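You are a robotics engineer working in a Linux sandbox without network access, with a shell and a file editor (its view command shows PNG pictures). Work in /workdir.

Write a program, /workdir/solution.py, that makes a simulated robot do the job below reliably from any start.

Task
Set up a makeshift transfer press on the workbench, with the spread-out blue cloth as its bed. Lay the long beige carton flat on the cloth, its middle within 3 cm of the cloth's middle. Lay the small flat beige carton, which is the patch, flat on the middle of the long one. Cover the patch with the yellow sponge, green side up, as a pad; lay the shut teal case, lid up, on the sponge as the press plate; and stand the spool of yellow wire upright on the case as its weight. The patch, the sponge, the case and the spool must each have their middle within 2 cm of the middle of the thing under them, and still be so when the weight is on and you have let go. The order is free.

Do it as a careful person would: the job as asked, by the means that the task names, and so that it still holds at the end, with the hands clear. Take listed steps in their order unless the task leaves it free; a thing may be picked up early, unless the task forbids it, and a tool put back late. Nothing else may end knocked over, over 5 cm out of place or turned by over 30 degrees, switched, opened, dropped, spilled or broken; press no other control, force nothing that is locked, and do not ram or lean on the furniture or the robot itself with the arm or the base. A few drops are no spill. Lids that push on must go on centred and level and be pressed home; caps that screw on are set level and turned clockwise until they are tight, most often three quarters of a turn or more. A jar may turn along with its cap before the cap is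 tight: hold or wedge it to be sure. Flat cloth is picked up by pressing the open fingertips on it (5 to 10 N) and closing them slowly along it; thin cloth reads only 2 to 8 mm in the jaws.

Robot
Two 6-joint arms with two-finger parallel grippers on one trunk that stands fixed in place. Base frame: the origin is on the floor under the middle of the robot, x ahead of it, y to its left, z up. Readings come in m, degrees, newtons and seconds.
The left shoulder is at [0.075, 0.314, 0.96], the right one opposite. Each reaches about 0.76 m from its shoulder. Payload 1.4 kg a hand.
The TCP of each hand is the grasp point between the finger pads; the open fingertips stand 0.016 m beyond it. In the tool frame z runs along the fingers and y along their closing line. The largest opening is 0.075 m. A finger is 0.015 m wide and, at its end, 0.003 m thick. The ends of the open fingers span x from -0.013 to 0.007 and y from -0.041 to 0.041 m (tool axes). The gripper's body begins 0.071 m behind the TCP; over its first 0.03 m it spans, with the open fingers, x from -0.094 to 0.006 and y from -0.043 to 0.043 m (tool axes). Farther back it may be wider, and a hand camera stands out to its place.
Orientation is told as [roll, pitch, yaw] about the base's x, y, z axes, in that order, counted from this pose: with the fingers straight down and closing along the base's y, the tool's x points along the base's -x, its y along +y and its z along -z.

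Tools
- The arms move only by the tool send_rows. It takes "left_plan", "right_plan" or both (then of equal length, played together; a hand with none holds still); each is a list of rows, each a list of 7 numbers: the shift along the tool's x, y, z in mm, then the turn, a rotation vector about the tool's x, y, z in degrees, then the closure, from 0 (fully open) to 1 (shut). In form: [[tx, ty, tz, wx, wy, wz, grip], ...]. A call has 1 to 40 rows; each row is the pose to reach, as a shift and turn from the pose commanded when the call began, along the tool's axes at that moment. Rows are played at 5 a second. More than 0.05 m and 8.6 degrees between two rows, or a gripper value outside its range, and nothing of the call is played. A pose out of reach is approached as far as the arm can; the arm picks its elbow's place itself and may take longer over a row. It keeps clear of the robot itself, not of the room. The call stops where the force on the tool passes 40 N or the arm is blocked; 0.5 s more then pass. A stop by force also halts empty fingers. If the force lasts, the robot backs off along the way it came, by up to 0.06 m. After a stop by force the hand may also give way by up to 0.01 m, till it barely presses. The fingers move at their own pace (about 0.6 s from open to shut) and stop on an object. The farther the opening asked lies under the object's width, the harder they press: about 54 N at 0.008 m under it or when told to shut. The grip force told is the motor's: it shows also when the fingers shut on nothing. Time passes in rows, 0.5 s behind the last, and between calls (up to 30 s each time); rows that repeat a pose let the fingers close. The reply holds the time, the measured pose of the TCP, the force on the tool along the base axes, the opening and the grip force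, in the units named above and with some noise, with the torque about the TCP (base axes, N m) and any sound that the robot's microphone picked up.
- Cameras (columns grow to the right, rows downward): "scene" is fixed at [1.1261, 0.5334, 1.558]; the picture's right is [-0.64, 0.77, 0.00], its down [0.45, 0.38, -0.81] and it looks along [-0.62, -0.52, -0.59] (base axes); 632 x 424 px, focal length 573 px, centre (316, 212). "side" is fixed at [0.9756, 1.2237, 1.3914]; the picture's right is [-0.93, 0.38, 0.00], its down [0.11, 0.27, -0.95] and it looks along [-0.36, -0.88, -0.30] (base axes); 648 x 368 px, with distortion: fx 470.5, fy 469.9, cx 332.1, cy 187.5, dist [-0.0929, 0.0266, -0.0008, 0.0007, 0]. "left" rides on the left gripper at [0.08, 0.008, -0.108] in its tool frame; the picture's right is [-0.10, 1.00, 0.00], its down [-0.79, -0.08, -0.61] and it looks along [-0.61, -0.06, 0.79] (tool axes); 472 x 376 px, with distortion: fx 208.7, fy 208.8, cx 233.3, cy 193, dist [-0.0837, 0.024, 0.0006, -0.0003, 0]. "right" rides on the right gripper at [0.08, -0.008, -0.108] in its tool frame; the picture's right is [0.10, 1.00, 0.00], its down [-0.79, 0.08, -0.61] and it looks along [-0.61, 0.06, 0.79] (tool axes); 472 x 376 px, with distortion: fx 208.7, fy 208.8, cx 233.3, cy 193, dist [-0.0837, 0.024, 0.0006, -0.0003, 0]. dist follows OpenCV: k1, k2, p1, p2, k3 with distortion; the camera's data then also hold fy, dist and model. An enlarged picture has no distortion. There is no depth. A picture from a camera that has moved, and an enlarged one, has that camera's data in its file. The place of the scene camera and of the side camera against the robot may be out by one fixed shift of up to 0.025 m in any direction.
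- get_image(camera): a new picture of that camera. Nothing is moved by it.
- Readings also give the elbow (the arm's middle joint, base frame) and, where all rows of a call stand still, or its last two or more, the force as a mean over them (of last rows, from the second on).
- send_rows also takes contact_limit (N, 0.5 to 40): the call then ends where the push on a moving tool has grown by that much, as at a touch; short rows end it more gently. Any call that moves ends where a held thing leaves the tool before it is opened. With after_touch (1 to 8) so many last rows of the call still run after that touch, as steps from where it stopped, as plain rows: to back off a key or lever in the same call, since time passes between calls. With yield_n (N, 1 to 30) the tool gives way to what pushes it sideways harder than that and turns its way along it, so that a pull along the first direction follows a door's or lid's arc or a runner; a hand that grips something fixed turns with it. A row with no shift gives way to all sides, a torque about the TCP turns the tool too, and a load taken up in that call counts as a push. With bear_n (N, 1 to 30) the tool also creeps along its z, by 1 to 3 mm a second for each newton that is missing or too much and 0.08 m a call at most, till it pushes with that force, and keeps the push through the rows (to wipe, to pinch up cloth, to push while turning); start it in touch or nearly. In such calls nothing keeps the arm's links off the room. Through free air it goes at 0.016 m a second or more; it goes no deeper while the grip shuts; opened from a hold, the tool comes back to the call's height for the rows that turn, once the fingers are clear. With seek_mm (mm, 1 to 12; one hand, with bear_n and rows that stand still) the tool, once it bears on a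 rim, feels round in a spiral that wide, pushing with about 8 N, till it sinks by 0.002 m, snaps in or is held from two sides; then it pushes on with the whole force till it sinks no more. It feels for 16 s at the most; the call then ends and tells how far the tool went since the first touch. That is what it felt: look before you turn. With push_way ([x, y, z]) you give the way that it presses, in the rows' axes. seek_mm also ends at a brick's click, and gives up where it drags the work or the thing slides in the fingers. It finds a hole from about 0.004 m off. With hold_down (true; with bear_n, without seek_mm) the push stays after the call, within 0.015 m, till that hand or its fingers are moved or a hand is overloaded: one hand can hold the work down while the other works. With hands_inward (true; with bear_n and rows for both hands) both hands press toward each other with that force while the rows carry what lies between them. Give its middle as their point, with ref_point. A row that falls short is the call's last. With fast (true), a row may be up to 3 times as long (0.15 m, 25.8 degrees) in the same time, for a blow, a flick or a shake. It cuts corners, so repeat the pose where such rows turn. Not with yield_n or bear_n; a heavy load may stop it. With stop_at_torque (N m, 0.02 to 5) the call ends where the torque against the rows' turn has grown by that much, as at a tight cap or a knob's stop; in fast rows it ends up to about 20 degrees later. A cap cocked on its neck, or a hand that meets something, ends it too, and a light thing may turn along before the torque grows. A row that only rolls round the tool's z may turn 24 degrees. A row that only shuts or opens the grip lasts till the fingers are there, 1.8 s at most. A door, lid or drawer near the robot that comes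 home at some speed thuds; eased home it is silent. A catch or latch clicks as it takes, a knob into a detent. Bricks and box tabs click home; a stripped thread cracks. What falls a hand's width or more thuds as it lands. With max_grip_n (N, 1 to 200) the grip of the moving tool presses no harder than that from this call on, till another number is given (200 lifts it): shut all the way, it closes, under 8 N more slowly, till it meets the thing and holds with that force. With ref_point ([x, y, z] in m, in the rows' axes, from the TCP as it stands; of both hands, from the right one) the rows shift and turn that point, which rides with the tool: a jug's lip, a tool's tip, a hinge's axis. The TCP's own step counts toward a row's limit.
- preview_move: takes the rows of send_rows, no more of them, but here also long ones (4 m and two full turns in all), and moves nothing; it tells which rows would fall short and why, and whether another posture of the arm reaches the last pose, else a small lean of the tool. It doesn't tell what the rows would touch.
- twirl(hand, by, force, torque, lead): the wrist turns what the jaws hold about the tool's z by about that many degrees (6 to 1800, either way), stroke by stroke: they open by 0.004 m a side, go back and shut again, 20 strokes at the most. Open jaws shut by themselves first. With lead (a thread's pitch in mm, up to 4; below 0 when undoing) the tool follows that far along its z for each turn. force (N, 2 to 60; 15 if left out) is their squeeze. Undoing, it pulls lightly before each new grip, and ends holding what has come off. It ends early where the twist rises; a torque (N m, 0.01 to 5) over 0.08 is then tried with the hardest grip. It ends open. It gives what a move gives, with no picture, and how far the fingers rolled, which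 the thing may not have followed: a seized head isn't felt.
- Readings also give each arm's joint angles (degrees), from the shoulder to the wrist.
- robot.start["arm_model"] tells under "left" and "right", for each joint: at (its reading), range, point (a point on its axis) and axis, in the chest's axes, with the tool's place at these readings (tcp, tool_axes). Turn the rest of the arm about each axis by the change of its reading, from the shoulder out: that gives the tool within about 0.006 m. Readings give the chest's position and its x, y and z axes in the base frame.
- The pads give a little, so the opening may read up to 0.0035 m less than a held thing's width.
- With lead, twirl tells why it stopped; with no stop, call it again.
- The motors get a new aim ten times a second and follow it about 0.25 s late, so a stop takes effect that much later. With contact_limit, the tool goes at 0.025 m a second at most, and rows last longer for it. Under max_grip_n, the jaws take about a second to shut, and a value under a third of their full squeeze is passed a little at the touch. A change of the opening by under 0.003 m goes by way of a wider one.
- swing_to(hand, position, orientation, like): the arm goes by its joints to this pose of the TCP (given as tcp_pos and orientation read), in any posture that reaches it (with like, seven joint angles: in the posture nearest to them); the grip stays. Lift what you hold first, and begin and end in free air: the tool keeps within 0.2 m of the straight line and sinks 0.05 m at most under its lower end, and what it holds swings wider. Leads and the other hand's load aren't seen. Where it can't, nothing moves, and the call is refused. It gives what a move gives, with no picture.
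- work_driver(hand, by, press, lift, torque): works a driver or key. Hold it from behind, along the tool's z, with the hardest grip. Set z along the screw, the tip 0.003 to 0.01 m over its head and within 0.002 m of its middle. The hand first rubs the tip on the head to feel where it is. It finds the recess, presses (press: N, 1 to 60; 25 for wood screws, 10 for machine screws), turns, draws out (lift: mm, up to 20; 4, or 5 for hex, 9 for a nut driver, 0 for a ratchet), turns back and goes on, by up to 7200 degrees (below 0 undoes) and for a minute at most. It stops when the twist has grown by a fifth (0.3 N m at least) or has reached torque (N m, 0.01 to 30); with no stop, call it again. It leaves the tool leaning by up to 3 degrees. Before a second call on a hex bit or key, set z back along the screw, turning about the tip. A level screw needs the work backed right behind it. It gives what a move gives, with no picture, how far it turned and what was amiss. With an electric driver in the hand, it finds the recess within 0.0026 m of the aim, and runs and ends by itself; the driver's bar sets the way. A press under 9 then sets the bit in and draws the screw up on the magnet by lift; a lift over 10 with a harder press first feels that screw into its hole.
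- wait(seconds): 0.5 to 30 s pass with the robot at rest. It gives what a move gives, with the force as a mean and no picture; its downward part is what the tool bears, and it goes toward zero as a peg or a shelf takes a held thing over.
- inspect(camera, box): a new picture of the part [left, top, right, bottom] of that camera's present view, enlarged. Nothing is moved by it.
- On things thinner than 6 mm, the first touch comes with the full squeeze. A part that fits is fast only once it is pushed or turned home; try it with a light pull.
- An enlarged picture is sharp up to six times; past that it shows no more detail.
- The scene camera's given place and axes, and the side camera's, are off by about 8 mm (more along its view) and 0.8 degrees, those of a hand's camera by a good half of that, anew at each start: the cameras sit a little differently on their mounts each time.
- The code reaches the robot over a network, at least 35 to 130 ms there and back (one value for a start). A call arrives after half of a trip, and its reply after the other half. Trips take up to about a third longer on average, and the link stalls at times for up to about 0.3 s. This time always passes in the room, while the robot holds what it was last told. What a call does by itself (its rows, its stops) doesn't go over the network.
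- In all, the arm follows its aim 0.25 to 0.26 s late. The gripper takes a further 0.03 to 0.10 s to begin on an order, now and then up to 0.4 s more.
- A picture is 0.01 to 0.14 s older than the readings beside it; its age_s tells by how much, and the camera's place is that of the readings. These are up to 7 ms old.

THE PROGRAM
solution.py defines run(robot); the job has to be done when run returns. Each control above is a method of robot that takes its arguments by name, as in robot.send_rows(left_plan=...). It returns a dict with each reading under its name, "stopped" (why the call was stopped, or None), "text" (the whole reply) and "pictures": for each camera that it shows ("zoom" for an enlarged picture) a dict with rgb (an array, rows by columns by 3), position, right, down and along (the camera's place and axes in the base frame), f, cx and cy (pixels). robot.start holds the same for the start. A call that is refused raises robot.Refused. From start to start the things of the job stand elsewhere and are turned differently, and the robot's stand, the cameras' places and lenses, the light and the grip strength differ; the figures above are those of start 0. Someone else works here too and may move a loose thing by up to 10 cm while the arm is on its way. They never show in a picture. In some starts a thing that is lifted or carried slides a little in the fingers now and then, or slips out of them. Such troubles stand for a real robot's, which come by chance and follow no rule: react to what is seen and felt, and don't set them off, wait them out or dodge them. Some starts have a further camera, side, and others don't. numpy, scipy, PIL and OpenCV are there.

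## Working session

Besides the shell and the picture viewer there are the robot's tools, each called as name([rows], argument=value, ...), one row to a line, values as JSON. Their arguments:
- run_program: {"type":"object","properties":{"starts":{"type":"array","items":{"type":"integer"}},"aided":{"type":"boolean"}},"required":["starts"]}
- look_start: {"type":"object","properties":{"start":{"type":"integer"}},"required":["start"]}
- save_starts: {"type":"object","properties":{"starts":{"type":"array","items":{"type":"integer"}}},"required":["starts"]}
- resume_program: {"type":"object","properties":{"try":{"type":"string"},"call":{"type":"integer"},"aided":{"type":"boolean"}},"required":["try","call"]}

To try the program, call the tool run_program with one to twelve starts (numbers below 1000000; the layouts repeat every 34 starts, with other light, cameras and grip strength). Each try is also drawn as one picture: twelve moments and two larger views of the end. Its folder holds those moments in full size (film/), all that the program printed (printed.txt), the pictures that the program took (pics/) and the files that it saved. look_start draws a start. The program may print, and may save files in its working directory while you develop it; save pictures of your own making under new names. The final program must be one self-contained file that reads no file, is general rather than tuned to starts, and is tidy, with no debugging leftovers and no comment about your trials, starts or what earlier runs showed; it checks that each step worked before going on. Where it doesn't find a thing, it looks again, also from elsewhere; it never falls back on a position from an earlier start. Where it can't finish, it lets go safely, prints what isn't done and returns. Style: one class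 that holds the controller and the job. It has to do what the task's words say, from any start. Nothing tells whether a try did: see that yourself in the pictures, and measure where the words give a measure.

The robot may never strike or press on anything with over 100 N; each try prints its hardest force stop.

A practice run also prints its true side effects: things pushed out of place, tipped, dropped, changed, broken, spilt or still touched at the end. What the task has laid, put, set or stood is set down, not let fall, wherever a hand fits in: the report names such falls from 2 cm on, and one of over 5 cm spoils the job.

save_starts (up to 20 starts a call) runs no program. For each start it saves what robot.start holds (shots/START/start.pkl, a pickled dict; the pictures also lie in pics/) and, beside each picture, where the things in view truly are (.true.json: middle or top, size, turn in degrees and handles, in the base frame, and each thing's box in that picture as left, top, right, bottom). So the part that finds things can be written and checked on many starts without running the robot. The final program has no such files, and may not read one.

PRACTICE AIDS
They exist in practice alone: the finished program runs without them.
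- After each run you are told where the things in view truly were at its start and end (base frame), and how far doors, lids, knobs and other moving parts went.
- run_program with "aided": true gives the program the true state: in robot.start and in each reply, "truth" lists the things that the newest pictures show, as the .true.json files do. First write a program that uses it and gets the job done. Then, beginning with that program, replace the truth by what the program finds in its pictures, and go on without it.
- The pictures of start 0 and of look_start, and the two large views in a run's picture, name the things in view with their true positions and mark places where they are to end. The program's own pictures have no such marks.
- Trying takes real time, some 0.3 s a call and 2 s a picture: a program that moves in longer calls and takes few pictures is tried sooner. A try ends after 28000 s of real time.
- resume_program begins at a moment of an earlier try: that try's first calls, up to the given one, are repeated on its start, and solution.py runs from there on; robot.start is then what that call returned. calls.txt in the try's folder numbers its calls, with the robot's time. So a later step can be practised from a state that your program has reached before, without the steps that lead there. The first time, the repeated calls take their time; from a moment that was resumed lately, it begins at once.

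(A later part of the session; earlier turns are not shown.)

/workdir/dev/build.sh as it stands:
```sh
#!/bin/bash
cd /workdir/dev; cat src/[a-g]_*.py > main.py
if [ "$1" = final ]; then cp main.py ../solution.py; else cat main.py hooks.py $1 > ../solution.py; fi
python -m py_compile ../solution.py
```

run_program(starts=[2054,2055,2056,2057,2058,2059,2060,2061,2062,2063,2064,2065], aided=true)

```text
start 2054: the program ran to its end; ended at 255 s after 161 calls; force stops 0; side effects: none; picture: runs/065_start2054/film.png
truly, at the start (base frame, m): test leads carton middle [0.769, 0.167, 0.908], turned 90.0 degrees; microfibre cloth middle [0.474, -0.069, 0.903], its own corners [[0.654, -0.224, 0.903], [0.627, 0.099, 0.904], [0.305, 0.079, 0.903], [0.331, -0.243, 0.905]], 100% lying open; bits carton middle [0.519, 0.129, 0.906], turned -43.0 degrees; sponge middle [0.381, -0.292, 0.916]; teal bit case middle [0.414, 0.155, 0.908], turned 90.0 degrees; small yellow wire spool middle [0.679, -0.322, 0.92], turned 134.0 degrees; bit case lid middle [0.414, 0.155, 0.921], turned 90.0 degrees
truly, at the end (base frame, m): test leads carton middle [0.473, -0.077, 0.913], turned 51.0 degrees; microfibre cloth middle [0.474, -0.069, 0.903], its own corners [[0.654, -0.224, 0.903], [0.627, 0.099, 0.904], [0.305, 0.079, 0.903], [0.331, -0.243, 0.905]], 100% lying open; bits carton middle [0.477, -0.077, 0.927], turned -61.0 degrees; sponge middle [0.478, -0.075, 0.948]; teal bit case middle [0.478, -0.076, 0.972], turned 51.0 degrees; small yellow wire spool middle [0.482, -0.073, 1.01], turned 161.0 degrees; bit case lid middle [0.478, -0.076, 0.985], turned 51.0 degrees
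truly, parts that move: right steel bench drawer slides from 0 (shut) to 415 (open) mm: 0 at the start, 0 to 0 on the way, 0 at the end
The press is set up.

start 2055: the program ran to its end; ended at 314 s after 189 calls; force stops 0; side effects: none; picture: runs/065_start2055/film.png
truly, at the start (base frame, m): test leads carton middle [0.806, 0.189, 0.908], turned 90.0 degrees; microfibre cloth middle [0.524, -0.069, 0.903], its own corners [[0.704, -0.224, 0.903], [0.677, 0.099, 0.904], [0.355, 0.079, 0.903], [0.381, -0.243, 0.905]], 100% lying open; bits carton middle [0.57, 0.187, 0.906], turned -77.0 degrees; sponge middle [0.445, -0.384, 0.916]; teal bit case middle [0.497, 0.155, 0.908], turned 90.0 degrees; small yellow wire spool middle [0.647, -0.394, 0.92], turned -23.0 degrees; bit case lid middle [0.497, 0.155, 0.921], turned 90.0 degrees
truly, at the end (base frame, m): test leads carton middle [0.531, -0.058, 0.913], turned 57.0 degrees; microfibre cloth middle [0.524, -0.069, 0.903], its own corners [[0.704, -0.224, 0.903], [0.677, 0.099, 0.904], [0.355, 0.079, 0.903], [0.381, -0.243, 0.905]], 100% lying open; bits carton middle [0.532, -0.06, 0.927], turned -126.0 degrees; sponge middle [0.534, -0.058, 0.948]; teal bit case middle [0.535, -0.06, 0.972], turned 54.0 degrees; small yellow wire spool middle [0.534, -0.057, 1.01], turned 61.0 degrees; bit case lid middle [0.535, -0.06, 0.985], turned 54.0 degrees
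truly, parts that move: right steel bench drawer slides from 0 (shut) to 415 (open) mm: 0 at the start, 0 to 0 on the way, 0 at the end
The press is set up.

start 2056: the program ran to its end; ended at 281 s after 166 calls; force stops 0; side effects: none; picture: runs/065_start2056/film.png
truly, at the start (base frame, m): test leads carton middle [0.646, 0.146, 0.908], turned 90.0 degrees; microfibre cloth middle [0.474, -0.069, 0.903], its own corners [[0.654, -0.224, 0.903], [0.627, 0.099, 0.904], [0.305, 0.079, 0.903], [0.331, -0.243, 0.905]], 100% lying open; bits carton middle [0.507, 0.185, 0.906], turned 156.0 degrees; sponge middle [0.495, -0.405, 0.916]; teal bit case middle [0.39, 0.155, 0.908], turned 90.0 degrees; small yellow wire spool middle [0.467, -0.283, 0.92], turned 125.0 degrees; bit case lid middle [0.39, 0.155, 0.921], turned 90.0 degrees; right steel bench drawer middle [0.721, 0.016, 0.778], slid to 0.0 (shut 0.0, open 0.415)
truly, at the end (base frame, m): test leads carton middle [0.478, -0.068, 0.913], turned 50.0 degrees; microfibre cloth middle [0.474, -0.069, 0.903], its own corners [[0.654, -0.224, 0.903], [0.627, 0.099, 0.904], [0.305, 0.079, 0.903], [0.331, -0.243, 0.905]], 100% lying open; bits carton middle [0.478, -0.069, 0.927], turned 139.0 degrees; sponge middle [0.477, -0.066, 0.949]; teal bit case middle [0.48, -0.069, 0.972], turned 50.0 degrees; small yellow wire spool middle [0.481, -0.067, 1.01], turned 145.0 degrees; bit case lid middle [0.481, -0.069, 0.985], turned 50.0 degrees
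truly, parts that move: right steel bench drawer slides from 0 (shut) to 415 (open) mm: 0 at the start, 0 to 0 on the way, 0 at the end
The press is set up.

start 2057: the program ran to its end; ended at 301 s after 184 calls; force stops 0; side effects: none; picture: runs/065_start2057/film.png
truly, at the start (base frame, m): test leads carton middle [0.705, 0.19, 0.908], turned 90.0 degrees; microfibre cloth middle [0.574, -0.069, 0.903], its own corners [[0.754, -0.224, 0.903], [0.727, 0.099, 0.904], [0.405, 0.079, 0.903], [0.431, -0.243, 0.905]], 100% lying open; bits carton middle [0.551, 0.149, 0.906], turned -137.0 degrees; sponge middle [0.611, -0.372, 0.916]; teal bit case middle [0.478, 0.155, 0.908], turned 90.0 degrees; small yellow wire spool middle [0.737, -0.387, 0.92], turned 163.0 degrees; bit case lid middle [0.478, 0.155, 0.921], turned 90.0 degrees
truly, at the end (base frame, m): test leads carton middle [0.577, -0.061, 0.913], turned 59.0 degrees; microfibre cloth middle [0.574, -0.069, 0.903], its own corners [[0.754, -0.224, 0.903], [0.727, 0.099, 0.904], [0.405, 0.079, 0.903], [0.431, -0.243, 0.905]], 100% lying open; bits carton middle [0.577, -0.061, 0.927], turned -124.0 degrees; sponge middle [0.579, -0.058, 0.948]; teal bit case middle [0.577, -0.063, 0.972], turned 56.0 degrees; small yellow wire spool middle [0.577, -0.062, 1.01], turned -154.0 degrees; bit case lid middle [0.577, -0.064, 0.985], turned 56.0 degrees
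truly, parts that move: right steel bench drawer slides from 0 (shut) to 415 (open) mm: 0 at the start, 0 to 0 on the way, 0 at the end
Looking again: the long carton is not where it was
The press is set up.

start 2058: the program ran to its end; ended at 335 s after 189 calls; force stops 0; side effects: none; picture: runs/065_start2058/film.png
truly, at the start (base frame, m): test leads carton middle [0.818, 0.137, 0.908], turned 90.0 degrees; microfibre cloth middle [0.524, -0.119, 0.903], its own corners [[0.704, -0.274, 0.903], [0.677, 0.049, 0.904], [0.355, 0.029, 0.903], [0.381, -0.293, 0.905]], 100% lying open; bits carton middle [0.596, 0.093, 0.906], turned -142.0 degrees; sponge middle [0.579, -0.439, 0.916]; teal bit case middle [0.485, 0.105, 0.908], turned 90.0 degrees; small yellow wire spool middle [0.711, -0.432, 0.92], turned 88.0 degrees; bit case lid middle [0.485, 0.105, 0.921], turned 90.0 degrees
truly, at the end (base frame, m): test leads carton middle [0.524, -0.113, 0.913], turned 51.0 degrees; microfibre cloth middle [0.524, -0.119, 0.903], its own corners [[0.704, -0.274, 0.903], [0.677, 0.049, 0.904], [0.355, 0.029, 0.903], [0.381, -0.293, 0.905]], 100% lying open; bits carton middle [0.525, -0.113, 0.927], turned -133.0 degrees; sponge middle [0.528, -0.111, 0.948]; teal bit case middle [0.528, -0.113, 0.972], turned 110.0 degrees; small yellow wire spool middle [0.527, -0.11, 1.01], turned 137.0 degrees; bit case lid middle [0.529, -0.113, 0.985], turned 110.0 degrees
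truly, parts that move: right steel bench drawer slides from 0 (shut) to 415 (open) mm: 0 at the start, 0 to 0 on the way, 0 at the end
The press is set up.

start 2059: the program ran to its end; ended at 265 s after 177 calls; force stops 0; side effects: none; picture: runs/065_start2059/film.png
truly, at the start (base frame, m): test leads carton middle [0.666, 0.141, 0.908], turned 90.0 degrees; microfibre cloth middle [0.474, -0.069, 0.903], its own corners [[0.654, -0.224, 0.903], [0.627, 0.099, 0.904], [0.305, 0.079, 0.903], [0.331, -0.243, 0.905]], 100% lying open; bits carton middle [0.405, 0.188, 0.906], turned -169.0 degrees; sponge middle [0.447, -0.352, 0.916]; teal bit case middle [0.325, 0.155, 0.908], turned 90.0 degrees; small yellow wire spool middle [0.601, -0.306, 0.92], turned 120.0 degrees; bit case lid middle [0.325, 0.155, 0.921], turned 90.0 degrees; insulating tape middle [0.855, -0.161, 0.909], turned 90.0 degrees; pliers middle [0.781, 0.014, 0.908], turned 120.0 degrees
truly, at the end (base frame, m): test leads carton middle [0.472, -0.065, 0.913], turned 45.0 degrees; microfibre cloth middle [0.474, -0.069, 0.903], its own corners [[0.654, -0.224, 0.903], [0.627, 0.099, 0.904], [0.305, 0.079, 0.903], [0.331, -0.243, 0.905]], 100% lying open; bits carton middle [0.473, -0.067, 0.927], turned -135.0 degrees; sponge middle [0.474, -0.063, 0.948]; teal bit case middle [0.473, -0.066, 0.972], turned 46.0 degrees; small yellow wire spool middle [0.475, -0.064, 1.01], turned 162.0 degrees; bit case lid middle [0.473, -0.066, 0.985], turned 46.0 degrees
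truly, parts that move: right steel bench drawer slides from 0 (shut) to 415 (open) mm: 0 at the start, 0 to 0 on the way, 0 at the end
Looking again: the patch is not where it was
The press is set up.

start 2060: the program ran to its end; ended at 344 s after 215 calls; force stops 0; side effects: none; picture: runs/065_start2060/film.png
truly, at the start (base frame, m): test leads carton middle [0.732, 0.137, 0.908], turned 90.0 degrees; microfibre cloth middle [0.574, -0.069, 0.903], its own corners [[0.754, -0.224, 0.903], [0.727, 0.099, 0.904], [0.405, 0.079, 0.903], [0.431, -0.243, 0.905]], 100% lying open; bits carton middle [0.725, 0.192, 0.906], turned -85.0 degrees; sponge middle [0.487, -0.31, 0.916]; teal bit case middle [0.522, 0.155, 0.908], turned 90.0 degrees; small yellow wire spool middle [0.735, -0.413, 0.92], turned 179.0 degrees; bit case lid middle [0.522, 0.155, 0.921], turned 90.0 degrees
truly, at the end (base frame, m): test leads carton middle [0.579, -0.067, 0.913], turned 66.0 degrees; microfibre cloth middle [0.574, -0.069, 0.903], its own corners [[0.754, -0.223, 0.903], [0.727, 0.099, 0.904], [0.405, 0.079, 0.903], [0.431, -0.243, 0.905]], 100% lying open; bits carton middle [0.58, -0.069, 0.927], turned -114.0 degrees; sponge middle [0.583, -0.066, 0.948]; teal bit case middle [0.579, -0.068, 0.972], turned 56.0 degrees; small yellow wire spool middle [0.581, -0.067, 1.01], turned -147.0 degrees; bit case lid middle [0.579, -0.068, 0.985], turned 56.0 degrees
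truly, parts that move: right steel bench drawer slides from 0 (shut) to 415 (open) mm: 0 at the start, 0 to 0 on the way, 0 at the end
The press is set up.

start 2061: the program ran to its end; ended at 299 s after 169 calls; force stops 0; side effects: none; picture: runs/065_start2061/film.png
truly, at the start (base frame, m): test leads carton middle [0.594, 0.397, 0.908], turned 135.0 degrees; microfibre cloth middle [0.526, 0.004, 0.903], its own corners [[0.762, 0.021, 0.903], [0.515, 0.231, 0.904], [0.301, -0.011, 0.903], [0.547, -0.22, 0.905]], 100% lying open; bits carton middle [0.421, 0.181, 0.906], turned 166.0 degrees; sponge middle [0.684, -0.276, 0.916]; teal bit case middle [0.337, 0.132, 0.908], turned 135.0 degrees; small yellow wire spool middle [0.789, -0.139, 0.92], turned -108.0 degrees; bit case lid middle [0.337, 0.132, 0.921], turned 135.0 degrees; right steel bench drawer middle [0.64, 0.238, 0.778], slid to 0.0 (shut 0.0, open 0.415)
truly, at the end (base frame, m): test leads carton middle [0.527, 0.004, 0.913], turned 55.0 degrees; microfibre cloth middle [0.526, 0.004, 0.903], its own corners [[0.762, 0.021, 0.903], [0.515, 0.231, 0.904], [0.301, -0.011, 0.903], [0.547, -0.22, 0.905]], 100% lying open; bits carton middle [0.526, 0.004, 0.927], turned 145.0 degrees; sponge middle [0.525, 0.008, 0.948]; teal bit case middle [0.525, 0.005, 0.972], turned 122.0 degrees; small yellow wire spool middle [0.524, 0.007, 1.01], turned -90.0 degrees; bit case lid middle [0.525, 0.005, 0.985], turned 122.0 degrees; right steel bench drawer middle [0.64, 0.238, 0.778], slid to 0.0 (shut 0.0, open 0.415)
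truly, parts that move: right steel bench drawer slides from 0 (shut) to 415 (open) mm: 0 at the start, 0 to 0 on the way, 0 at the end; parts scale tare button slides from 0 (shut) to 2 (open) mm: -0 at the start, -0 to -0 on the way, -0 at the end
The press is set up.

start 2062: the program ran to its end; ended at 373 s after 209 calls; force stops 0; side effects: none; picture: runs/065_start2062/film.png
truly, at the start (base frame, m): test leads carton middle [0.794, 0.043, 0.908], turned 90.0 degrees; microfibre cloth middle [0.524, -0.119, 0.903], its own corners [[0.704, -0.274, 0.903], [0.677, 0.049, 0.904], [0.355, 0.029, 0.903], [0.381, -0.293, 0.905]], 100% lying open; bits carton middle [0.622, 0.133, 0.906], turned -28.0 degrees; sponge middle [0.641, -0.458, 0.916]; teal bit case middle [0.526, 0.105, 0.908], turned 90.0 degrees; small yellow wire spool middle [0.715, -0.375, 0.92], turned 84.0 degrees; bit case lid middle [0.526, 0.105, 0.921], turned 90.0 degrees
truly, at the end (base frame, m): test leads carton middle [0.518, -0.111, 0.913], turned 70.0 degrees; microfibre cloth middle [0.524, -0.119, 0.903], its own corners [[0.704, -0.274, 0.903], [0.677, 0.049, 0.905], [0.355, 0.029, 0.903], [0.381, -0.293, 0.905]], 100% lying open; bits carton middle [0.518, -0.11, 0.927], turned -23.0 degrees; sponge middle [0.524, -0.107, 0.948]; teal bit case middle [0.521, -0.11, 0.972], turned 46.0 degrees; small yellow wire spool middle [0.521, -0.107, 1.01], turned 112.0 degrees; bit case lid middle [0.521, -0.109, 0.985], turned 46.0 degrees
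truly, parts that move: right steel bench drawer slides from 0 (shut) to 415 (open) mm: 0 at the start, 0 to 0 on the way, 0 at the end
The press is set up.

start 2063: the program ran to its end; ended at 253 s after 159 calls; force stops 0; side effects: none; picture: runs/065_start2063/film.png
truly, at the start (base frame, m): test leads carton middle [0.708, 0.135, 0.908], turned 90.0 degrees; microfibre cloth middle [0.524, -0.069, 0.903], its own corners [[0.704, -0.224, 0.903], [0.677, 0.099, 0.904], [0.355, 0.079, 0.903], [0.381, -0.243, 0.905]], 100% lying open; bits carton middle [0.556, 0.163, 0.906], turned -31.0 degrees; sponge middle [0.513, -0.35, 0.916]; teal bit case middle [0.478, 0.155, 0.908], turned 90.0 degrees; small yellow wire spool middle [0.635, -0.337, 0.92], turned 89.0 degrees; bit case lid middle [0.478, 0.155, 0.921], turned 90.0 degrees
truly, at the end (base frame, m): test leads carton middle [0.524, -0.068, 0.913], turned 52.0 degrees; microfibre cloth middle [0.524, -0.069, 0.903], its own corners [[0.704, -0.224, 0.903], [0.677, 0.099, 0.904], [0.355, 0.079, 0.903], [0.381, -0.243, 0.905]], 100% lying open; bits carton middle [0.526, -0.072, 0.927], turned -39.0 degrees; sponge middle [0.527, -0.07, 0.949]; teal bit case middle [0.527, -0.07, 0.972], turned 52.0 degrees; small yellow wire spool middle [0.529, -0.067, 1.01], turned 116.0 degrees; bit case lid middle [0.527, -0.07, 0.985], turned 52.0 degrees
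truly, parts that move: right steel bench drawer slides from 0 (shut) to 415 (open) mm: 0 at the start, 0 to 0 on the way, 0 at the end
The press is set up.

start 2064: the program ran to its end; ended at 280 s after 171 calls; force stops 0; side effects: none; picture: runs/065_start2064/film.png
truly, at the start (base frame, m): test leads carton middle [0.7, 0.16, 0.908], turned 90.0 degrees; microfibre cloth middle [0.474, -0.069, 0.903], its own corners [[0.654, -0.224, 0.903], [0.627, 0.099, 0.904], [0.305, 0.079, 0.903], [0.331, -0.243, 0.905]], 100% lying open; bits carton middle [0.578, 0.175, 0.906], turned 84.0 degrees; sponge middle [0.602, -0.373, 0.916]; teal bit case middle [0.452, 0.155, 0.908], turned 90.0 degrees; small yellow wire spool middle [0.724, -0.291, 0.92], turned 164.0 degrees; bit case lid middle [0.452, 0.155, 0.921], turned 90.0 degrees
truly, at the end (base frame, m): test leads carton middle [0.48, -0.073, 0.913], turned 48.0 degrees; microfibre cloth middle [0.474, -0.069, 0.903], its own corners [[0.654, -0.224, 0.903], [0.627, 0.099, 0.904], [0.305, 0.079, 0.903], [0.331, -0.243, 0.905]], 100% lying open; bits carton middle [0.48, -0.073, 0.927], turned 48.0 degrees; sponge middle [0.481, -0.07, 0.948]; teal bit case middle [0.476, -0.076, 0.972], turned 48.0 degrees; small yellow wire spool middle [0.476, -0.074, 1.01], turned -165.0 degrees; bit case lid middle [0.476, -0.076, 0.985], turned 48.0 degrees
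truly, parts that move: right steel bench drawer slides from 0 (shut) to 415 (open) mm: 0 at the start, 0 to 0 on the way, 0 at the end
Looking again: the patch is not where it was
The press is set up.

start 2065: the program ran to its end; ended at 264 s after 162 calls; force stops 0; side effects: none; picture: runs/065_start2065/film.png
truly, at the start (base frame, m): test leads carton middle [0.656, 0.169, 0.908], turned 90.0 degrees; microfibre cloth middle [0.474, -0.069, 0.903], its own corners [[0.654, -0.224, 0.903], [0.627, 0.099, 0.904], [0.305, 0.079, 0.903], [0.331, -0.243, 0.905]], 100% lying open; bits carton middle [0.489, 0.167, 0.906], turned -11.0 degrees; sponge middle [0.462, -0.352, 0.916]; teal bit case middle [0.399, 0.155, 0.908], turned 90.0 degrees; small yellow wire spool middle [0.633, -0.36, 0.92], turned -45.0 degrees; bit case lid middle [0.399, 0.155, 0.921], turned 90.0 degrees
truly, at the end (base frame, m): test leads carton middle [0.469, -0.075, 0.913], turned 46.0 degrees; microfibre cloth middle [0.474, -0.069, 0.903], its own corners [[0.654, -0.224, 0.903], [0.627, 0.099, 0.904], [0.305, 0.079, 0.903], [0.331, -0.243, 0.905]], 100% lying open; bits carton middle [0.474, -0.077, 0.927], turned -43.0 degrees; sponge middle [0.474, -0.074, 0.949]; teal bit case middle [0.472, -0.079, 0.972], turned 47.0 degrees; small yellow wire spool middle [0.476, -0.075, 1.01], turned -14.0 degrees; bit case lid middle [0.472, -0.079, 0.985], turned 47.0 degrees
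truly, parts that move: right steel bench drawer slides from 0 (shut) to 415 (open) mm: 0 at the start, 0 to 0 on the way, 0 at the end
The press is set up.
```

```bash
cd /workdir/dev; ./build.sh final; cd ..; wc -l solution.py; awk 'length>120' solution.py | wc -l; grep -n "^class \|^def \|^import\|^from" solution.py; grep -n -i "truth\|open(\|pickle\|start [0-9]\|trial\|debug\|imwrite\|\.save(" solution.py; grep -n "print(" solution.py; python -m pyflakes solution.py 2>&1 | head; sed -n 1,40p solution.py; grep -n "#" solution.py | cut -c1-150 | sed -n 1,70p; md5sum solution.py; cp solution.py dev/final_066.py
```

```text
1383 solution.py
0
7:from collections import Counter
8:from contextlib import suppress
9:from itertools import product
10:from types import SimpleNamespace
12:import cv2
13:import numpy as np
14:from scipy.spatial import ConvexHull
15:from scipy.spatial.transform import Rotation
21:def frame(position=(0, 0, 0), axes=np.eye(3)):
29:def turn(axis, degrees):
35:def carry(pose, points):
40:def nudge(pose, shift, twist=(0, 0, 0), pivot=None):
47:def unit(vectors):
51:def heading(vector):
55:def wrap(degrees, period=360):
59:def ramp(value, zero, one):
63:def lattice(*spans, step=0.004):
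68:def slab(length, width, levels, corner=0.0):
77:def solid(points, colour=None, gloss=0.0):
178:class Setback(Exception):
182:class Impasse(Exception):
186:class TransferPress:
1382:def run(robot):
356:        """How well the things' colours fill their outlines, for each of many trial shifts (0 to 1)."""
1365:                print(f"Looking again: {setback}")
1374:            print("The press is set up.")
1379:            print(f"Not done, since {impasse}. Not in place: {', '.join(LAYERS[self.sound_layers():])}.")
python3.13: No module named pyflakes
"""Stack a makeshift transfer press on the blue cloth: long carton, patch, sponge, case, spool.

The scene camera tells roughly where things lie.  Every grasp and every setting-down is then
steered by the camera on the hand, by fitting the things' known shapes to its pictures.
Poses are 4 x 4 matrices in metres; a thing's pose is that of the middle of its underside.
"""
from collections import Counter
from contextlib import suppress
from itertools import product
from types import SimpleNamespace

import cv2
import numpy as np
from scipy.spatial import ConvexHull
from scipy.spatial.transform import Rotation

UP = np.array([0.0, 0.0, 1.0])
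FINGERS_DOWN = np.diag([-1.0, 1.0, -1.0])


def frame(position=(0, 0, 0), axes=np.eye(3)):
    """Pose (or array of poses) from position and axes."""
    position, axes = np.asarray(position, float), np.asarray(axes, float)
    pose = np.zeros(np.broadcast_shapes(position.shape[:-1], axes.shape[:-2]) + (4, 4))
    pose[..., :3, :3], pose[..., :3, 3], pose[..., 3, 3] = axes, position, 1
    return pose


def turn(axis, degrees):
    """Rotation matrix (or array of them) about the x, y or z axis."""
    vectors = np.radians(np.asarray(degrees, float))[..., None] * np.eye(3)["xyz".index(axis)]
    return Rotation.from_rotvec(vectors.reshape(-1, 3)).as_matrix().reshape(vectors.shape + (3,))


def carry(pose, points):
    """Points given in a pose's own frame, told in the frame around it."""
    return points @ np.swapaxes(pose[..., :3, :3], -1, -2) + pose[..., None, :3, 3]


def nudge(pose, shift, twist=(0, 0, 0), pivot=None):
97:WALL_GAP = 0.021  # between the bench's edge, as it shows, and the wall
112:# Ranges of log(red / green) and log(blue / green), counted from the colour of the bench's wood:
113:# (none below, full from, full up to, none above).
126:# How each thing is taken: places along it, sides (0: across its width, 90: across its length), how far
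127:# the jaws may be askew (degrees), heights of the fingertips over its underside, and the squeeze (N) at
128:# first and once the thing has slipped.
136:# A thing that cannot be taken where it lies is first slid under a fingertip: to within this radius of the
137:# arm's base, and off the wall.
139:SLIDING_PRESS = 3.0  # N
140:# Tilts and rolls of the hand at which a fingertip has grip on a smooth top: steep, or flat and on its side.
148:WRIST_MOTOR = 0.075, 0.047  # how far it stands out from the wrist, in the arm's plane, and its radius
150:# A nearly straight arm drifts, and its joints' friction reads as a great force on the tool.
151:STEADY_SLACK = 0.008  # what is left of the reach wherever there is a choice
152:LEAST_BEND = 9  # of the elbow (degrees), whatever the aim
154:JOINT_PLAY = np.array([0.2, 0.5, 0.45, 0.4, 0.3, 0.25])  # degrees by which friction keeps each joint behind
155:JOINT_STIFFNESS = np.array([80, 80, 80, 10, 10, 10])  # N m per radian
157:PAD = np.array([0.001, 0, 0.009])  # the part of the fingers that holds a flat thing
158:# Balls (x, y, z, radius) that fill the fingers, open and shut, and the rest of the hand with its camera.
169:TIP = np.array([0.0063, 0.039, 0.016])  # the corner of an open fingertip that the hand's camera sees
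170:# What the hand's camera sees of a finger whose pad lies at y = 0, and of the gripper's body.
192:        self.casts = {}  # per camera: its colour cast
193:        self.scene_pose = None  # the scene camera's pose, corrected by the sizes of the things
194:        self.mount_errors = {}  # per hand: by how much its camera really sits elsewhere
195:        self.errors = {hand: (np.zeros(3), np.eye(3)) for hand in HANDS}  # true tool pose against the read one
196:        self.aims = {}  # per hand: the pose last commanded
197:        self.anchored = set()  # the hands whose error is known from a look
198:        self.drags = {hand: np.zeros(6) for hand in HANDS}  # per joint: the way its friction is wound up (-1 to 1)
200:        self.held = {}  # per hand: the name of the thing in it, and its pose in the tool's frame
201:        self.places = {}  # per thing that is not in a hand: its pose
202:        self.pile = []  # the layers that lie on one another, from below
203:        self.misses = Counter()  # per thing: how often in a row a hand did not find it at its place
204:        self.placings = Counter()  # per thing: how often it has been put on the pile
205:        self.slipped = set()  # the things that have slipped out of the fingers
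206:        self.fumbles = []  # the tool poses at which the fingers got no hold
207:        self.strokes = []  # the places from which things have been slid
208:        self.cloth = None  # the cloth's outline
209:        self.middle = np.array([0.5, 0.0])  # its middle; until it is found, the middle of the arms' reach
210:        self.wall = np.array([0, 0, 0, 1.0])  # its outward normal and its distance along that
215:    # ------------------------------------------------------------------ pictures
368:    # ------------------------------------------------------------------ reach and room
576:    # ------------------------------------------------------------------ moving
757:    # ------------------------------------------------------------------ finding things
941:        # A layer that has slipped from the hand may lie on the pile and hide its top.
1109:            if PATCH in names[:-1]:  # it cannot be seen under the sponge, but its height can
1141:    # ------------------------------------------------------------------ handling things
1175:                seen = self.still_there(name)  # either the hand is that far off, or the thing has been moved
1196:        self.set_grip(hand, max(0.0, round(1 - (extent + 0.025) / OPENING, 1)))  # no wider than it takes
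1244:            back = 0.75 * (pose[2, 3] - BENCH) * ramp(-pose[2, 2], 0.8, 0.5)  # to have all of the pile in sight
1258:        # Pressed on the patch, the squeezed sponge would shoot it away.
1285:    # ------------------------------------------------------------------ the job
d01e9a336ffca02473a215fcbf23afd6  solution.py
```

run_program(starts=[437,438,439,440,441,442,443,444,445,446,447,448], aided=false)

```text
start 437: the program ran to its end; ended at 441 s after 246 calls; force stops 0; side effects: none; picture: runs/066_start437/film.png
truly, at the start (base frame, m): test leads carton middle [0.816, 0.13, 0.908], turned 90.0 degrees; microfibre cloth middle [0.574, -0.119, 0.903], its own corners [[0.754, -0.274, 0.903], [0.727, 0.049, 0.904], [0.405, 0.029, 0.903], [0.431, -0.293, 0.905]], 100% lying open; bits carton middle [0.655, 0.089, 0.906], turned -134.0 degrees; sponge middle [0.498, -0.405, 0.916]; teal bit case middle [0.476, 0.105, 0.908], turned 90.0 degrees; small yellow wire spool middle [0.618, -0.42, 0.92], turned -158.0 degrees; bit case lid middle [0.476, 0.105, 0.921], turned 90.0 degrees
truly, at the end (base frame, m): test leads carton middle [0.574, -0.116, 0.913], turned 51.0 degrees; microfibre cloth middle [0.574, -0.119, 0.903], its own corners [[0.754, -0.274, 0.903], [0.727, 0.049, 0.904], [0.405, 0.029, 0.903], [0.431, -0.293, 0.905]], 100% lying open; bits carton middle [0.577, -0.119, 0.927], turned -129.0 degrees; sponge middle [0.58, -0.116, 0.948]; teal bit case middle [0.584, -0.119, 0.972], turned 107.0 degrees; small yellow wire spool middle [0.583, -0.119, 1.01], turned -115.0 degrees; bit case lid middle [0.584, -0.119, 0.985], turned 107.0 degrees
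truly, parts that move: right steel bench drawer slides from 0 (shut) to 415 (open) mm: 0 at the start, 0 to 0 on the way, 0 at the end
Looking again: the spool slipped out of the fingers
The press is set up.

start 438: the program ran to its end; ended at 891 s after 672 calls; force stops 0; side effects: case e3 tipped; picture: runs/066_start438/film.png
truly, at the start (base frame, m): test leads carton middle [0.594, 0.376, 0.908], turned 135.0 degrees; microfibre cloth middle [0.526, -0.067, 0.903], its own corners [[0.762, -0.049, 0.903], [0.515, 0.16, 0.904], [0.301, -0.082, 0.903], [0.547, -0.291, 0.905]], 100% lying open; bits carton middle [0.421, 0.134, 0.906], turned 22.0 degrees; sponge middle [0.67, -0.231, 0.916]; teal bit case middle [0.366, 0.091, 0.908], turned 135.0 degrees; small yellow wire spool middle [0.832, -0.235, 0.92], turned -100.0 degrees; bit case lid middle [0.366, 0.091, 0.921], turned 135.0 degrees
truly, at the end (base frame, m): test leads carton middle [0.535, -0.07, 0.913], turned 50.0 degrees; microfibre cloth middle [0.526, -0.067, 0.903], its own corners [[0.762, -0.049, 0.903], [0.515, 0.16, 0.904], [0.301, -0.082, 0.903], [0.547, -0.291, 0.905]], 100% lying open; bits carton middle [0.537, -0.067, 0.927], turned 27.0 degrees; sponge middle [0.557, -0.06, 0.948]; teal bit case middle [0.599, -0.021, 0.939], turned 119.0 degrees; small yellow wire spool middle [0.832, -0.235, 0.92], turned -100.0 degrees; bit case lid middle [0.609, -0.016, 0.945], turned 119.0 degrees
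truly, parts that move: right steel bench drawer slides from 0 (shut) to 415 (open) mm: 0 at the start, 0 to 0 on the way, 0 at the end; parts scale tare button slides from 0 (shut) to 2 (open) mm: -0 at the start, -0 to -0 on the way, -0 at the end
Looking again: the sponge is not where it was
Looking again: the patch has slid out from under the sponge
Looking again: the sponge is not where it was
Looking again: the sponge is not where it was
Looking again: the patch is not where it was
Looking again: the patch is not where it was
Looking again: the fingers did not get a good hold of the patch
Looking again: the patch is not where it was
Looking again: the patch is not where it was
Looking again: the patch is not where it was
Looking again: the patch is not where it was
Looking again: the patch is not where it was
Looking again: the patch is not where it was
Looking again: the patch is not where it was
Looking again: the patch is not where it was
Not done, since time and again the patch is not where it was. Not in place: patch, sponge, case, spool.

start 439: the program ran to its end; ended at 269 s after 181 calls; force stops 0; side effects: none; picture: runs/066_start439/film.png
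truly, at the start (base frame, m): test leads carton middle [0.735, 0.156, 0.908], turned 90.0 degrees; microfibre cloth middle [0.474, -0.069, 0.903], its own corners [[0.654, -0.224, 0.903], [0.627, 0.099, 0.904], [0.305, 0.079, 0.903], [0.331, -0.243, 0.905]], 100% lying open; bits carton middle [0.5, 0.131, 0.906], turned -86.0 degrees; sponge middle [0.504, -0.364, 0.916]; teal bit case middle [0.416, 0.155, 0.908], turned 90.0 degrees; small yellow wire spool middle [0.725, -0.258, 0.92], turned -58.0 degrees; bit case lid middle [0.416, 0.155, 0.921], turned 90.0 degrees
truly, at the end (base frame, m): test leads carton middle [0.478, -0.071, 0.913], turned 55.0 degrees; microfibre cloth middle [0.474, -0.069, 0.903], its own corners [[0.654, -0.224, 0.903], [0.627, 0.099, 0.904], [0.305, 0.079, 0.903], [0.331, -0.243, 0.905]], 100% lying open; bits carton middle [0.477, -0.073, 0.927], turned -130.0 degrees; sponge middle [0.473, -0.067, 0.948]; teal bit case middle [0.474, -0.071, 0.972], turned 50.0 degrees; small yellow wire spool middle [0.474, -0.07, 1.01], turned -24.0 degrees; bit case lid middle [0.474, -0.071, 0.985], turned 50.0 degrees
truly, parts that move: right steel bench drawer slides from 0 (shut) to 415 (open) mm: 0 at the start, 0 to 0 on the way, 0 at the end
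The press is set up.

start 440: the program ran to its end; ended at 281 s after 182 calls; force stops 0; side effects: none; picture: runs/066_start440/film.png
truly, at the start (base frame, m): test leads carton middle [0.666, 0.16, 0.908], turned 90.0 degrees; microfibre cloth middle [0.474, -0.069, 0.903], its own corners [[0.654, -0.224, 0.903], [0.627, 0.099, 0.904], [0.305, 0.079, 0.903], [0.331, -0.243, 0.905]], 100% lying open; bits carton middle [0.526, 0.143, 0.906], turned -80.0 degrees; sponge middle [0.361, -0.336, 0.916]; teal bit case middle [0.389, 0.155, 0.908], turned 90.0 degrees; small yellow wire spool middle [0.694, -0.262, 0.92], turned 159.0 degrees; bit case lid middle [0.389, 0.155, 0.921], turned 90.0 degrees
truly, at the end (base frame, m): test leads carton middle [0.475, -0.072, 0.913], turned 49.0 degrees; microfibre cloth middle [0.474, -0.069, 0.903], its own corners [[0.654, -0.224, 0.903], [0.627, 0.099, 0.904], [0.305, 0.079, 0.903], [0.331, -0.243, 0.905]], 100% lying open; bits carton middle [0.477, -0.073, 0.927], turned -133.0 degrees; sponge middle [0.477, -0.068, 0.948]; teal bit case middle [0.478, -0.075, 0.972], turned 49.0 degrees; small yellow wire spool middle [0.479, -0.072, 1.01], turned -176.0 degrees; bit case lid middle [0.478, -0.075, 0.985], turned 49.0 degrees
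truly, parts that move: right steel bench drawer slides from 0 (shut) to 415 (open) mm: 0 at the start, 0 to 0 on the way, 0 at the end
Looking again: the patch is not where it was
The press is set up.

start 441: the program ran to its end; ended at 335 s after 201 calls; force stops 0; side effects: none; picture: runs/066_start441/film.png
truly, at the start (base frame, m): test leads carton middle [0.732, 0.135, 0.908], turned 90.0 degrees; microfibre cloth middle [0.474, -0.069, 0.903], its own corners [[0.654, -0.224, 0.903], [0.627, 0.099, 0.904], [0.305, 0.079, 0.903], [0.331, -0.243, 0.905]], 100% lying open; bits carton middle [0.564, 0.131, 0.906], turned 52.0 degrees; sponge middle [0.609, -0.389, 0.916]; teal bit case middle [0.486, 0.155, 0.908], turned 90.0 degrees; small yellow wire spool middle [0.75, -0.253, 0.92], turned 157.0 degrees; bit case lid middle [0.486, 0.155, 0.921], turned 90.0 degrees; right steel bench drawer middle [0.721, 0.016, 0.778], slid to 0.0 (shut 0.0, open 0.415)
truly, at the end (base frame, m): test leads carton middle [0.465, -0.054, 0.913], turned 45.0 degrees; microfibre cloth middle [0.474, -0.069, 0.903], its own corners [[0.654, -0.224, 0.903], [0.626, 0.098, 0.904], [0.305, 0.079, 0.903], [0.331, -0.243, 0.905]], 100% lying open; bits carton middle [0.466, -0.052, 0.927], turned 50.0 degrees; sponge middle [0.467, -0.05, 0.948]; teal bit case middle [0.466, -0.055, 0.972], turned 51.0 degrees; small yellow wire spool middle [0.469, -0.048, 1.01], turned -179.0 degrees; bit case lid middle [0.466, -0.054, 0.985], turned 51.0 degrees
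truly, parts that move: right steel bench drawer slides from 0 (shut) to 415 (open) mm: 0 at the start, 0 to 0 on the way, 0 at the end
Looking again: the long carton slipped out of the fingers
The press is set up.

start 442: the program ran to its end; ended at 356 s after 210 calls; force stops 0; side effects: none; picture: runs/066_start442/film.png
truly, at the start (base frame, m): test leads carton middle [0.544, 0.354, 0.908], turned 135.0 degrees; microfibre cloth middle [0.526, 0.004, 0.903], its own corners [[0.762, 0.021, 0.903], [0.515, 0.231, 0.904], [0.301, -0.011, 0.903], [0.547, -0.22, 0.905]], 100% lying open; bits carton middle [0.378, 0.233, 0.906], turned 50.0 degrees; sponge middle [0.788, -0.185, 0.916]; teal bit case middle [0.327, 0.122, 0.908], turned 135.0 degrees; small yellow wire spool middle [0.672, -0.164, 0.92], turned -128.0 degrees; bit case lid middle [0.327, 0.122, 0.921], turned 135.0 degrees
truly, at the end (base frame, m): test leads carton middle [0.53, 0.018, 0.913], turned 56.0 degrees; microfibre cloth middle [0.528, 0.004, 0.903], its own corners [[0.763, 0.021, 0.903], [0.516, 0.23, 0.904], [0.305, -0.013, 0.903], [0.546, -0.219, 0.906]], 100% lying open; bits carton middle [0.53, 0.02, 0.927], turned 58.0 degrees; sponge middle [0.529, 0.023, 0.948]; teal bit case middle [0.533, 0.02, 0.972], turned 128.0 degrees; small yellow wire spool middle [0.533, 0.021, 1.01], turned -76.0 degrees; bit case lid middle [0.534, 0.02, 0.985], turned 128.0 degrees
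truly, parts that move: right steel bench drawer slides from 0 (shut) to 415 (open) mm: 0 at the start, 0 to 0 on the way, 0 at the end
The press is set up.

start 443: the program ran to its end; ended at 308 s after 186 calls; force stops 0; side effects: none; picture: runs/066_start443/film.png
truly, at the start (base frame, m): test leads carton middle [0.741, 0.067, 0.908], turned 90.0 degrees; microfibre cloth middle [0.474, -0.069, 0.903], its own corners [[0.654, -0.224, 0.903], [0.627, 0.099, 0.904], [0.305, 0.079, 0.903], [0.331, -0.243, 0.905]], 100% lying open; bits carton middle [0.556, 0.14, 0.906], turned -70.0 degrees; sponge middle [0.481, -0.404, 0.916]; teal bit case middle [0.445, 0.155, 0.908], turned 90.0 degrees; small yellow wire spool middle [0.73, -0.289, 0.92], turned -61.0 degrees; bit case lid middle [0.445, 0.155, 0.921], turned 90.0 degrees; right steel bench drawer middle [0.721, 0.016, 0.778], slid to 0.0 (shut 0.0, open 0.415)
truly, at the end (base frame, m): test leads carton middle [0.473, -0.068, 0.913], turned 50.0 degrees; microfibre cloth middle [0.474, -0.069, 0.903], its own corners [[0.654, -0.223, 0.903], [0.627, 0.099, 0.904], [0.305, 0.079, 0.903], [0.331, -0.243, 0.905]], 100% lying open; bits carton middle [0.471, -0.068, 0.927], turned -130.0 degrees; sponge middle [0.471, -0.066, 0.948]; teal bit case middle [0.473, -0.067, 0.972], turned 51.0 degrees; small yellow wire spool middle [0.47, -0.068, 1.01], turned -31.0 degrees; bit case lid middle [0.473, -0.067, 0.985], turned 51.0 degrees
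truly, parts that move: right steel bench drawer slides from 0 (shut) to 415 (open) mm: 0 at the start, 0 to 0 on the way, 0 at the end
Looking again: the patch is not where it was
The press is set up.

start 444: the program ran to its end; ended at 305 s after 178 calls; force stops 0; side effects: none; picture: runs/066_start444/film.png
truly, at the start (base frame, m): test leads carton middle [0.685, 0.03, 0.908], turned 90.0 degrees; microfibre cloth middle [0.474, -0.169, 0.903], its own corners [[0.654, -0.324, 0.903], [0.627, -0.001, 0.904], [0.305, -0.021, 0.903], [0.331, -0.343, 0.905]], 100% lying open; bits carton middle [0.559, 0.043, 0.906], turned 20.0 degrees; sponge middle [0.405, -0.496, 0.916]; teal bit case middle [0.463, 0.055, 0.908], turned 90.0 degrees; small yellow wire spool middle [0.717, -0.323, 0.92], turned 107.0 degrees; bit case lid middle [0.463, 0.055, 0.921], turned 90.0 degrees
truly, at the end (base frame, m): test leads carton middle [0.479, -0.171, 0.913], turned 43.0 degrees; microfibre cloth middle [0.474, -0.169, 0.903], its own corners [[0.654, -0.324, 0.903], [0.627, -0.001, 0.904], [0.305, -0.021, 0.903], [0.331, -0.343, 0.905]], 100% lying open; bits carton middle [0.482, -0.171, 0.927], turned 16.0 degrees; sponge middle [0.484, -0.168, 0.948]; teal bit case middle [0.484, -0.172, 0.972], turned 105.0 degrees; small yellow wire spool middle [0.483, -0.168, 1.01], turned 125.0 degrees; bit case lid middle [0.484, -0.172, 0.985], turned 105.0 degrees
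truly, parts that move: right steel bench drawer slides from 0 (shut) to 415 (open) mm: 0 at the start, 0 to 0 on the way, 0 at the end
The press is set up.

start 445: the program ran to its end; ended at 278 s after 172 calls; force stops 0; side effects: none; picture: runs/066_start445/film.png
truly, at the start (base frame, m): test leads carton middle [0.698, 0.131, 0.908], turned 90.0 degrees; microfibre cloth middle [0.474, -0.069, 0.903], its own corners [[0.654, -0.224, 0.903], [0.627, 0.099, 0.904], [0.305, 0.079, 0.903], [0.331, -0.243, 0.905]], 100% lying open; bits carton middle [0.546, 0.199, 0.906], turned 96.0 degrees; sponge middle [0.418, -0.368, 0.916]; teal bit case middle [0.423, 0.155, 0.908], turned 90.0 degrees; small yellow wire spool middle [0.701, -0.38, 0.92], turned -52.0 degrees; bit case lid middle [0.423, 0.155, 0.921], turned 90.0 degrees; right steel bench drawer middle [0.721, 0.016, 0.778], slid to 0.0 (shut 0.0, open 0.415)
truly, at the end (base frame, m): test leads carton middle [0.48, -0.063, 0.913], turned 52.0 degrees; microfibre cloth middle [0.474, -0.069, 0.903], its own corners [[0.654, -0.224, 0.903], [0.627, 0.099, 0.904], [0.305, 0.079, 0.903], [0.331, -0.243, 0.905]], 100% lying open; bits carton middle [0.483, -0.065, 0.927], turned 52.0 degrees; sponge middle [0.485, -0.062, 0.948]; teal bit case middle [0.486, -0.065, 0.972], turned 52.0 degrees; small yellow wire spool middle [0.484, -0.064, 1.01], turned -9.0 degrees; bit case lid middle [0.486, -0.065, 0.985], turned 52.0 degrees
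truly, parts that move: right steel bench drawer slides from 0 (shut) to 415 (open) mm: 0 at the start, 0 to 0 on the way, 0 at the end
The press is set up.

start 446: the program ran to its end; ended at 330 s after 195 calls; force stops 0; side effects: none; picture: runs/066_start446/film.png
truly, at the start (base frame, m): test leads carton middle [0.609, 0.317, 0.908], turned 135.0 degrees; microfibre cloth middle [0.526, -0.067, 0.903], its own corners [[0.762, -0.049, 0.903], [0.515, 0.16, 0.904], [0.301, -0.082, 0.903], [0.547, -0.291, 0.905]], 100% lying open; bits carton middle [0.443, 0.201, 0.906], turned -168.0 degrees; sponge middle [0.676, -0.315, 0.916]; teal bit case middle [0.349, 0.073, 0.908], turned 135.0 degrees; small yellow wire spool middle [0.806, -0.133, 0.92], turned 143.0 degrees; bit case lid middle [0.349, 0.073, 0.921], turned 135.0 degrees; right steel bench drawer middle [0.64, 0.167, 0.778], slid to 0.0 (shut 0.0, open 0.415); pliers middle [0.771, 0.295, 0.908], turned 165.0 degrees
truly, at the end (base frame, m): test leads carton middle [0.527, -0.069, 0.913], turned 50.0 degrees; microfibre cloth middle [0.526, -0.067, 0.903], its own corners [[0.762, -0.049, 0.903], [0.515, 0.16, 0.904], [0.301, -0.082, 0.903], [0.547, -0.291, 0.905]], 100% lying open; bits carton middle [0.527, -0.071, 0.927], turned 140.0 degrees; sponge middle [0.527, -0.069, 0.948]; teal bit case middle [0.531, -0.073, 0.972], turned 118.0 degrees; small yellow wire spool middle [0.52, -0.072, 1.01], turned 148.0 degrees; bit case lid middle [0.531, -0.073, 0.985], turned 118.0 degrees
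truly, parts that move: right steel bench drawer slides from 0 (shut) to 415 (open) mm: 0 at the start, 0 to 0 on the way, 0 at the end; parts scale tare button slides from 0 (shut) to 2 (open) mm: -0 at the start, -0 to -0 on the way, -0 at the end
Looking again: the long carton slipped out of the fingers
The press is set up.

start 447: the program ran to its end; ended at 308 s after 194 calls; force stops 0; side effects: none; picture: runs/066_start447/film.png
truly, at the start (base frame, m): test leads carton middle [0.83, 0.187, 0.908], turned 90.0 degrees; microfibre cloth middle [0.574, -0.069, 0.903], its own corners [[0.754, -0.224, 0.903], [0.727, 0.099, 0.904], [0.405, 0.079, 0.903], [0.431, -0.243, 0.905]], 100% lying open; bits carton middle [0.646, 0.122, 0.906], turned -90.0 degrees; sponge middle [0.559, -0.344, 0.916]; teal bit case middle [0.572, 0.155, 0.908], turned 90.0 degrees; small yellow wire spool middle [0.75, -0.33, 0.92], turned 97.0 degrees; bit case lid middle [0.572, 0.155, 0.921], turned 90.0 degrees
truly, at the end (base frame, m): test leads carton middle [0.576, -0.067, 0.913], turned 59.0 degrees; microfibre cloth middle [0.574, -0.069, 0.903], its own corners [[0.754, -0.223, 0.903], [0.726, 0.099, 0.904], [0.405, 0.079, 0.903], [0.431, -0.243, 0.905]], 100% lying open; bits carton middle [0.578, -0.07, 0.927], turned -128.0 degrees; sponge middle [0.578, -0.067, 0.948]; teal bit case middle [0.578, -0.07, 0.972], turned 55.0 degrees; small yellow wire spool middle [0.578, -0.068, 1.01], turned 118.0 degrees; bit case lid middle [0.578, -0.07, 0.985], turned 55.0 degrees
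truly, parts that move: right steel bench drawer slides from 0 (shut) to 415 (open) mm: 0 at the start, 0 to 0 on the way, 0 at the end
The press is set up.

start 448: the program ran to its end; ended at 271 s after 158 calls; force stops 0; side effects: none; picture: runs/066_start448/film.png
truly, at the start (base frame, m): test leads carton middle [0.708, 0.165, 0.908], turned 90.0 degrees; microfibre cloth middle [0.474, -0.069, 0.903], its own corners [[0.654, -0.224, 0.903], [0.627, 0.099, 0.904], [0.305, 0.079, 0.903], [0.331, -0.243, 0.905]], 100% lying open; bits carton middle [0.692, 0.084, 0.906], turned 98.0 degrees; sponge middle [0.568, -0.377, 0.916]; teal bit case middle [0.49, 0.155, 0.908], turned 90.0 degrees; small yellow wire spool middle [0.706, -0.321, 0.92], turned -97.0 degrees; bit case lid middle [0.49, 0.155, 0.921], turned 90.0 degrees
truly, at the end (base frame, m): test leads carton middle [0.477, -0.067, 0.913], turned 49.0 degrees; microfibre cloth middle [0.474, -0.069, 0.903], its own corners [[0.654, -0.224, 0.903], [0.627, 0.099, 0.904], [0.305, 0.079, 0.903], [0.331, -0.243, 0.905]], 100% lying open; bits carton middle [0.478, -0.071, 0.927], turned 50.0 degrees; sponge middle [0.48, -0.066, 0.948]; teal bit case middle [0.479, -0.07, 0.972], turned 50.0 degrees; small yellow wire spool middle [0.482, -0.066, 1.01], turned -63.0 degrees; bit case lid middle [0.479, -0.07, 0.985], turned 50.0 degrees
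truly, parts that move: right steel bench drawer slides from 0 (shut) to 415 (open) mm: 0 at the start, 0 to 0 on the way, 0 at the end
The press is set up.
```

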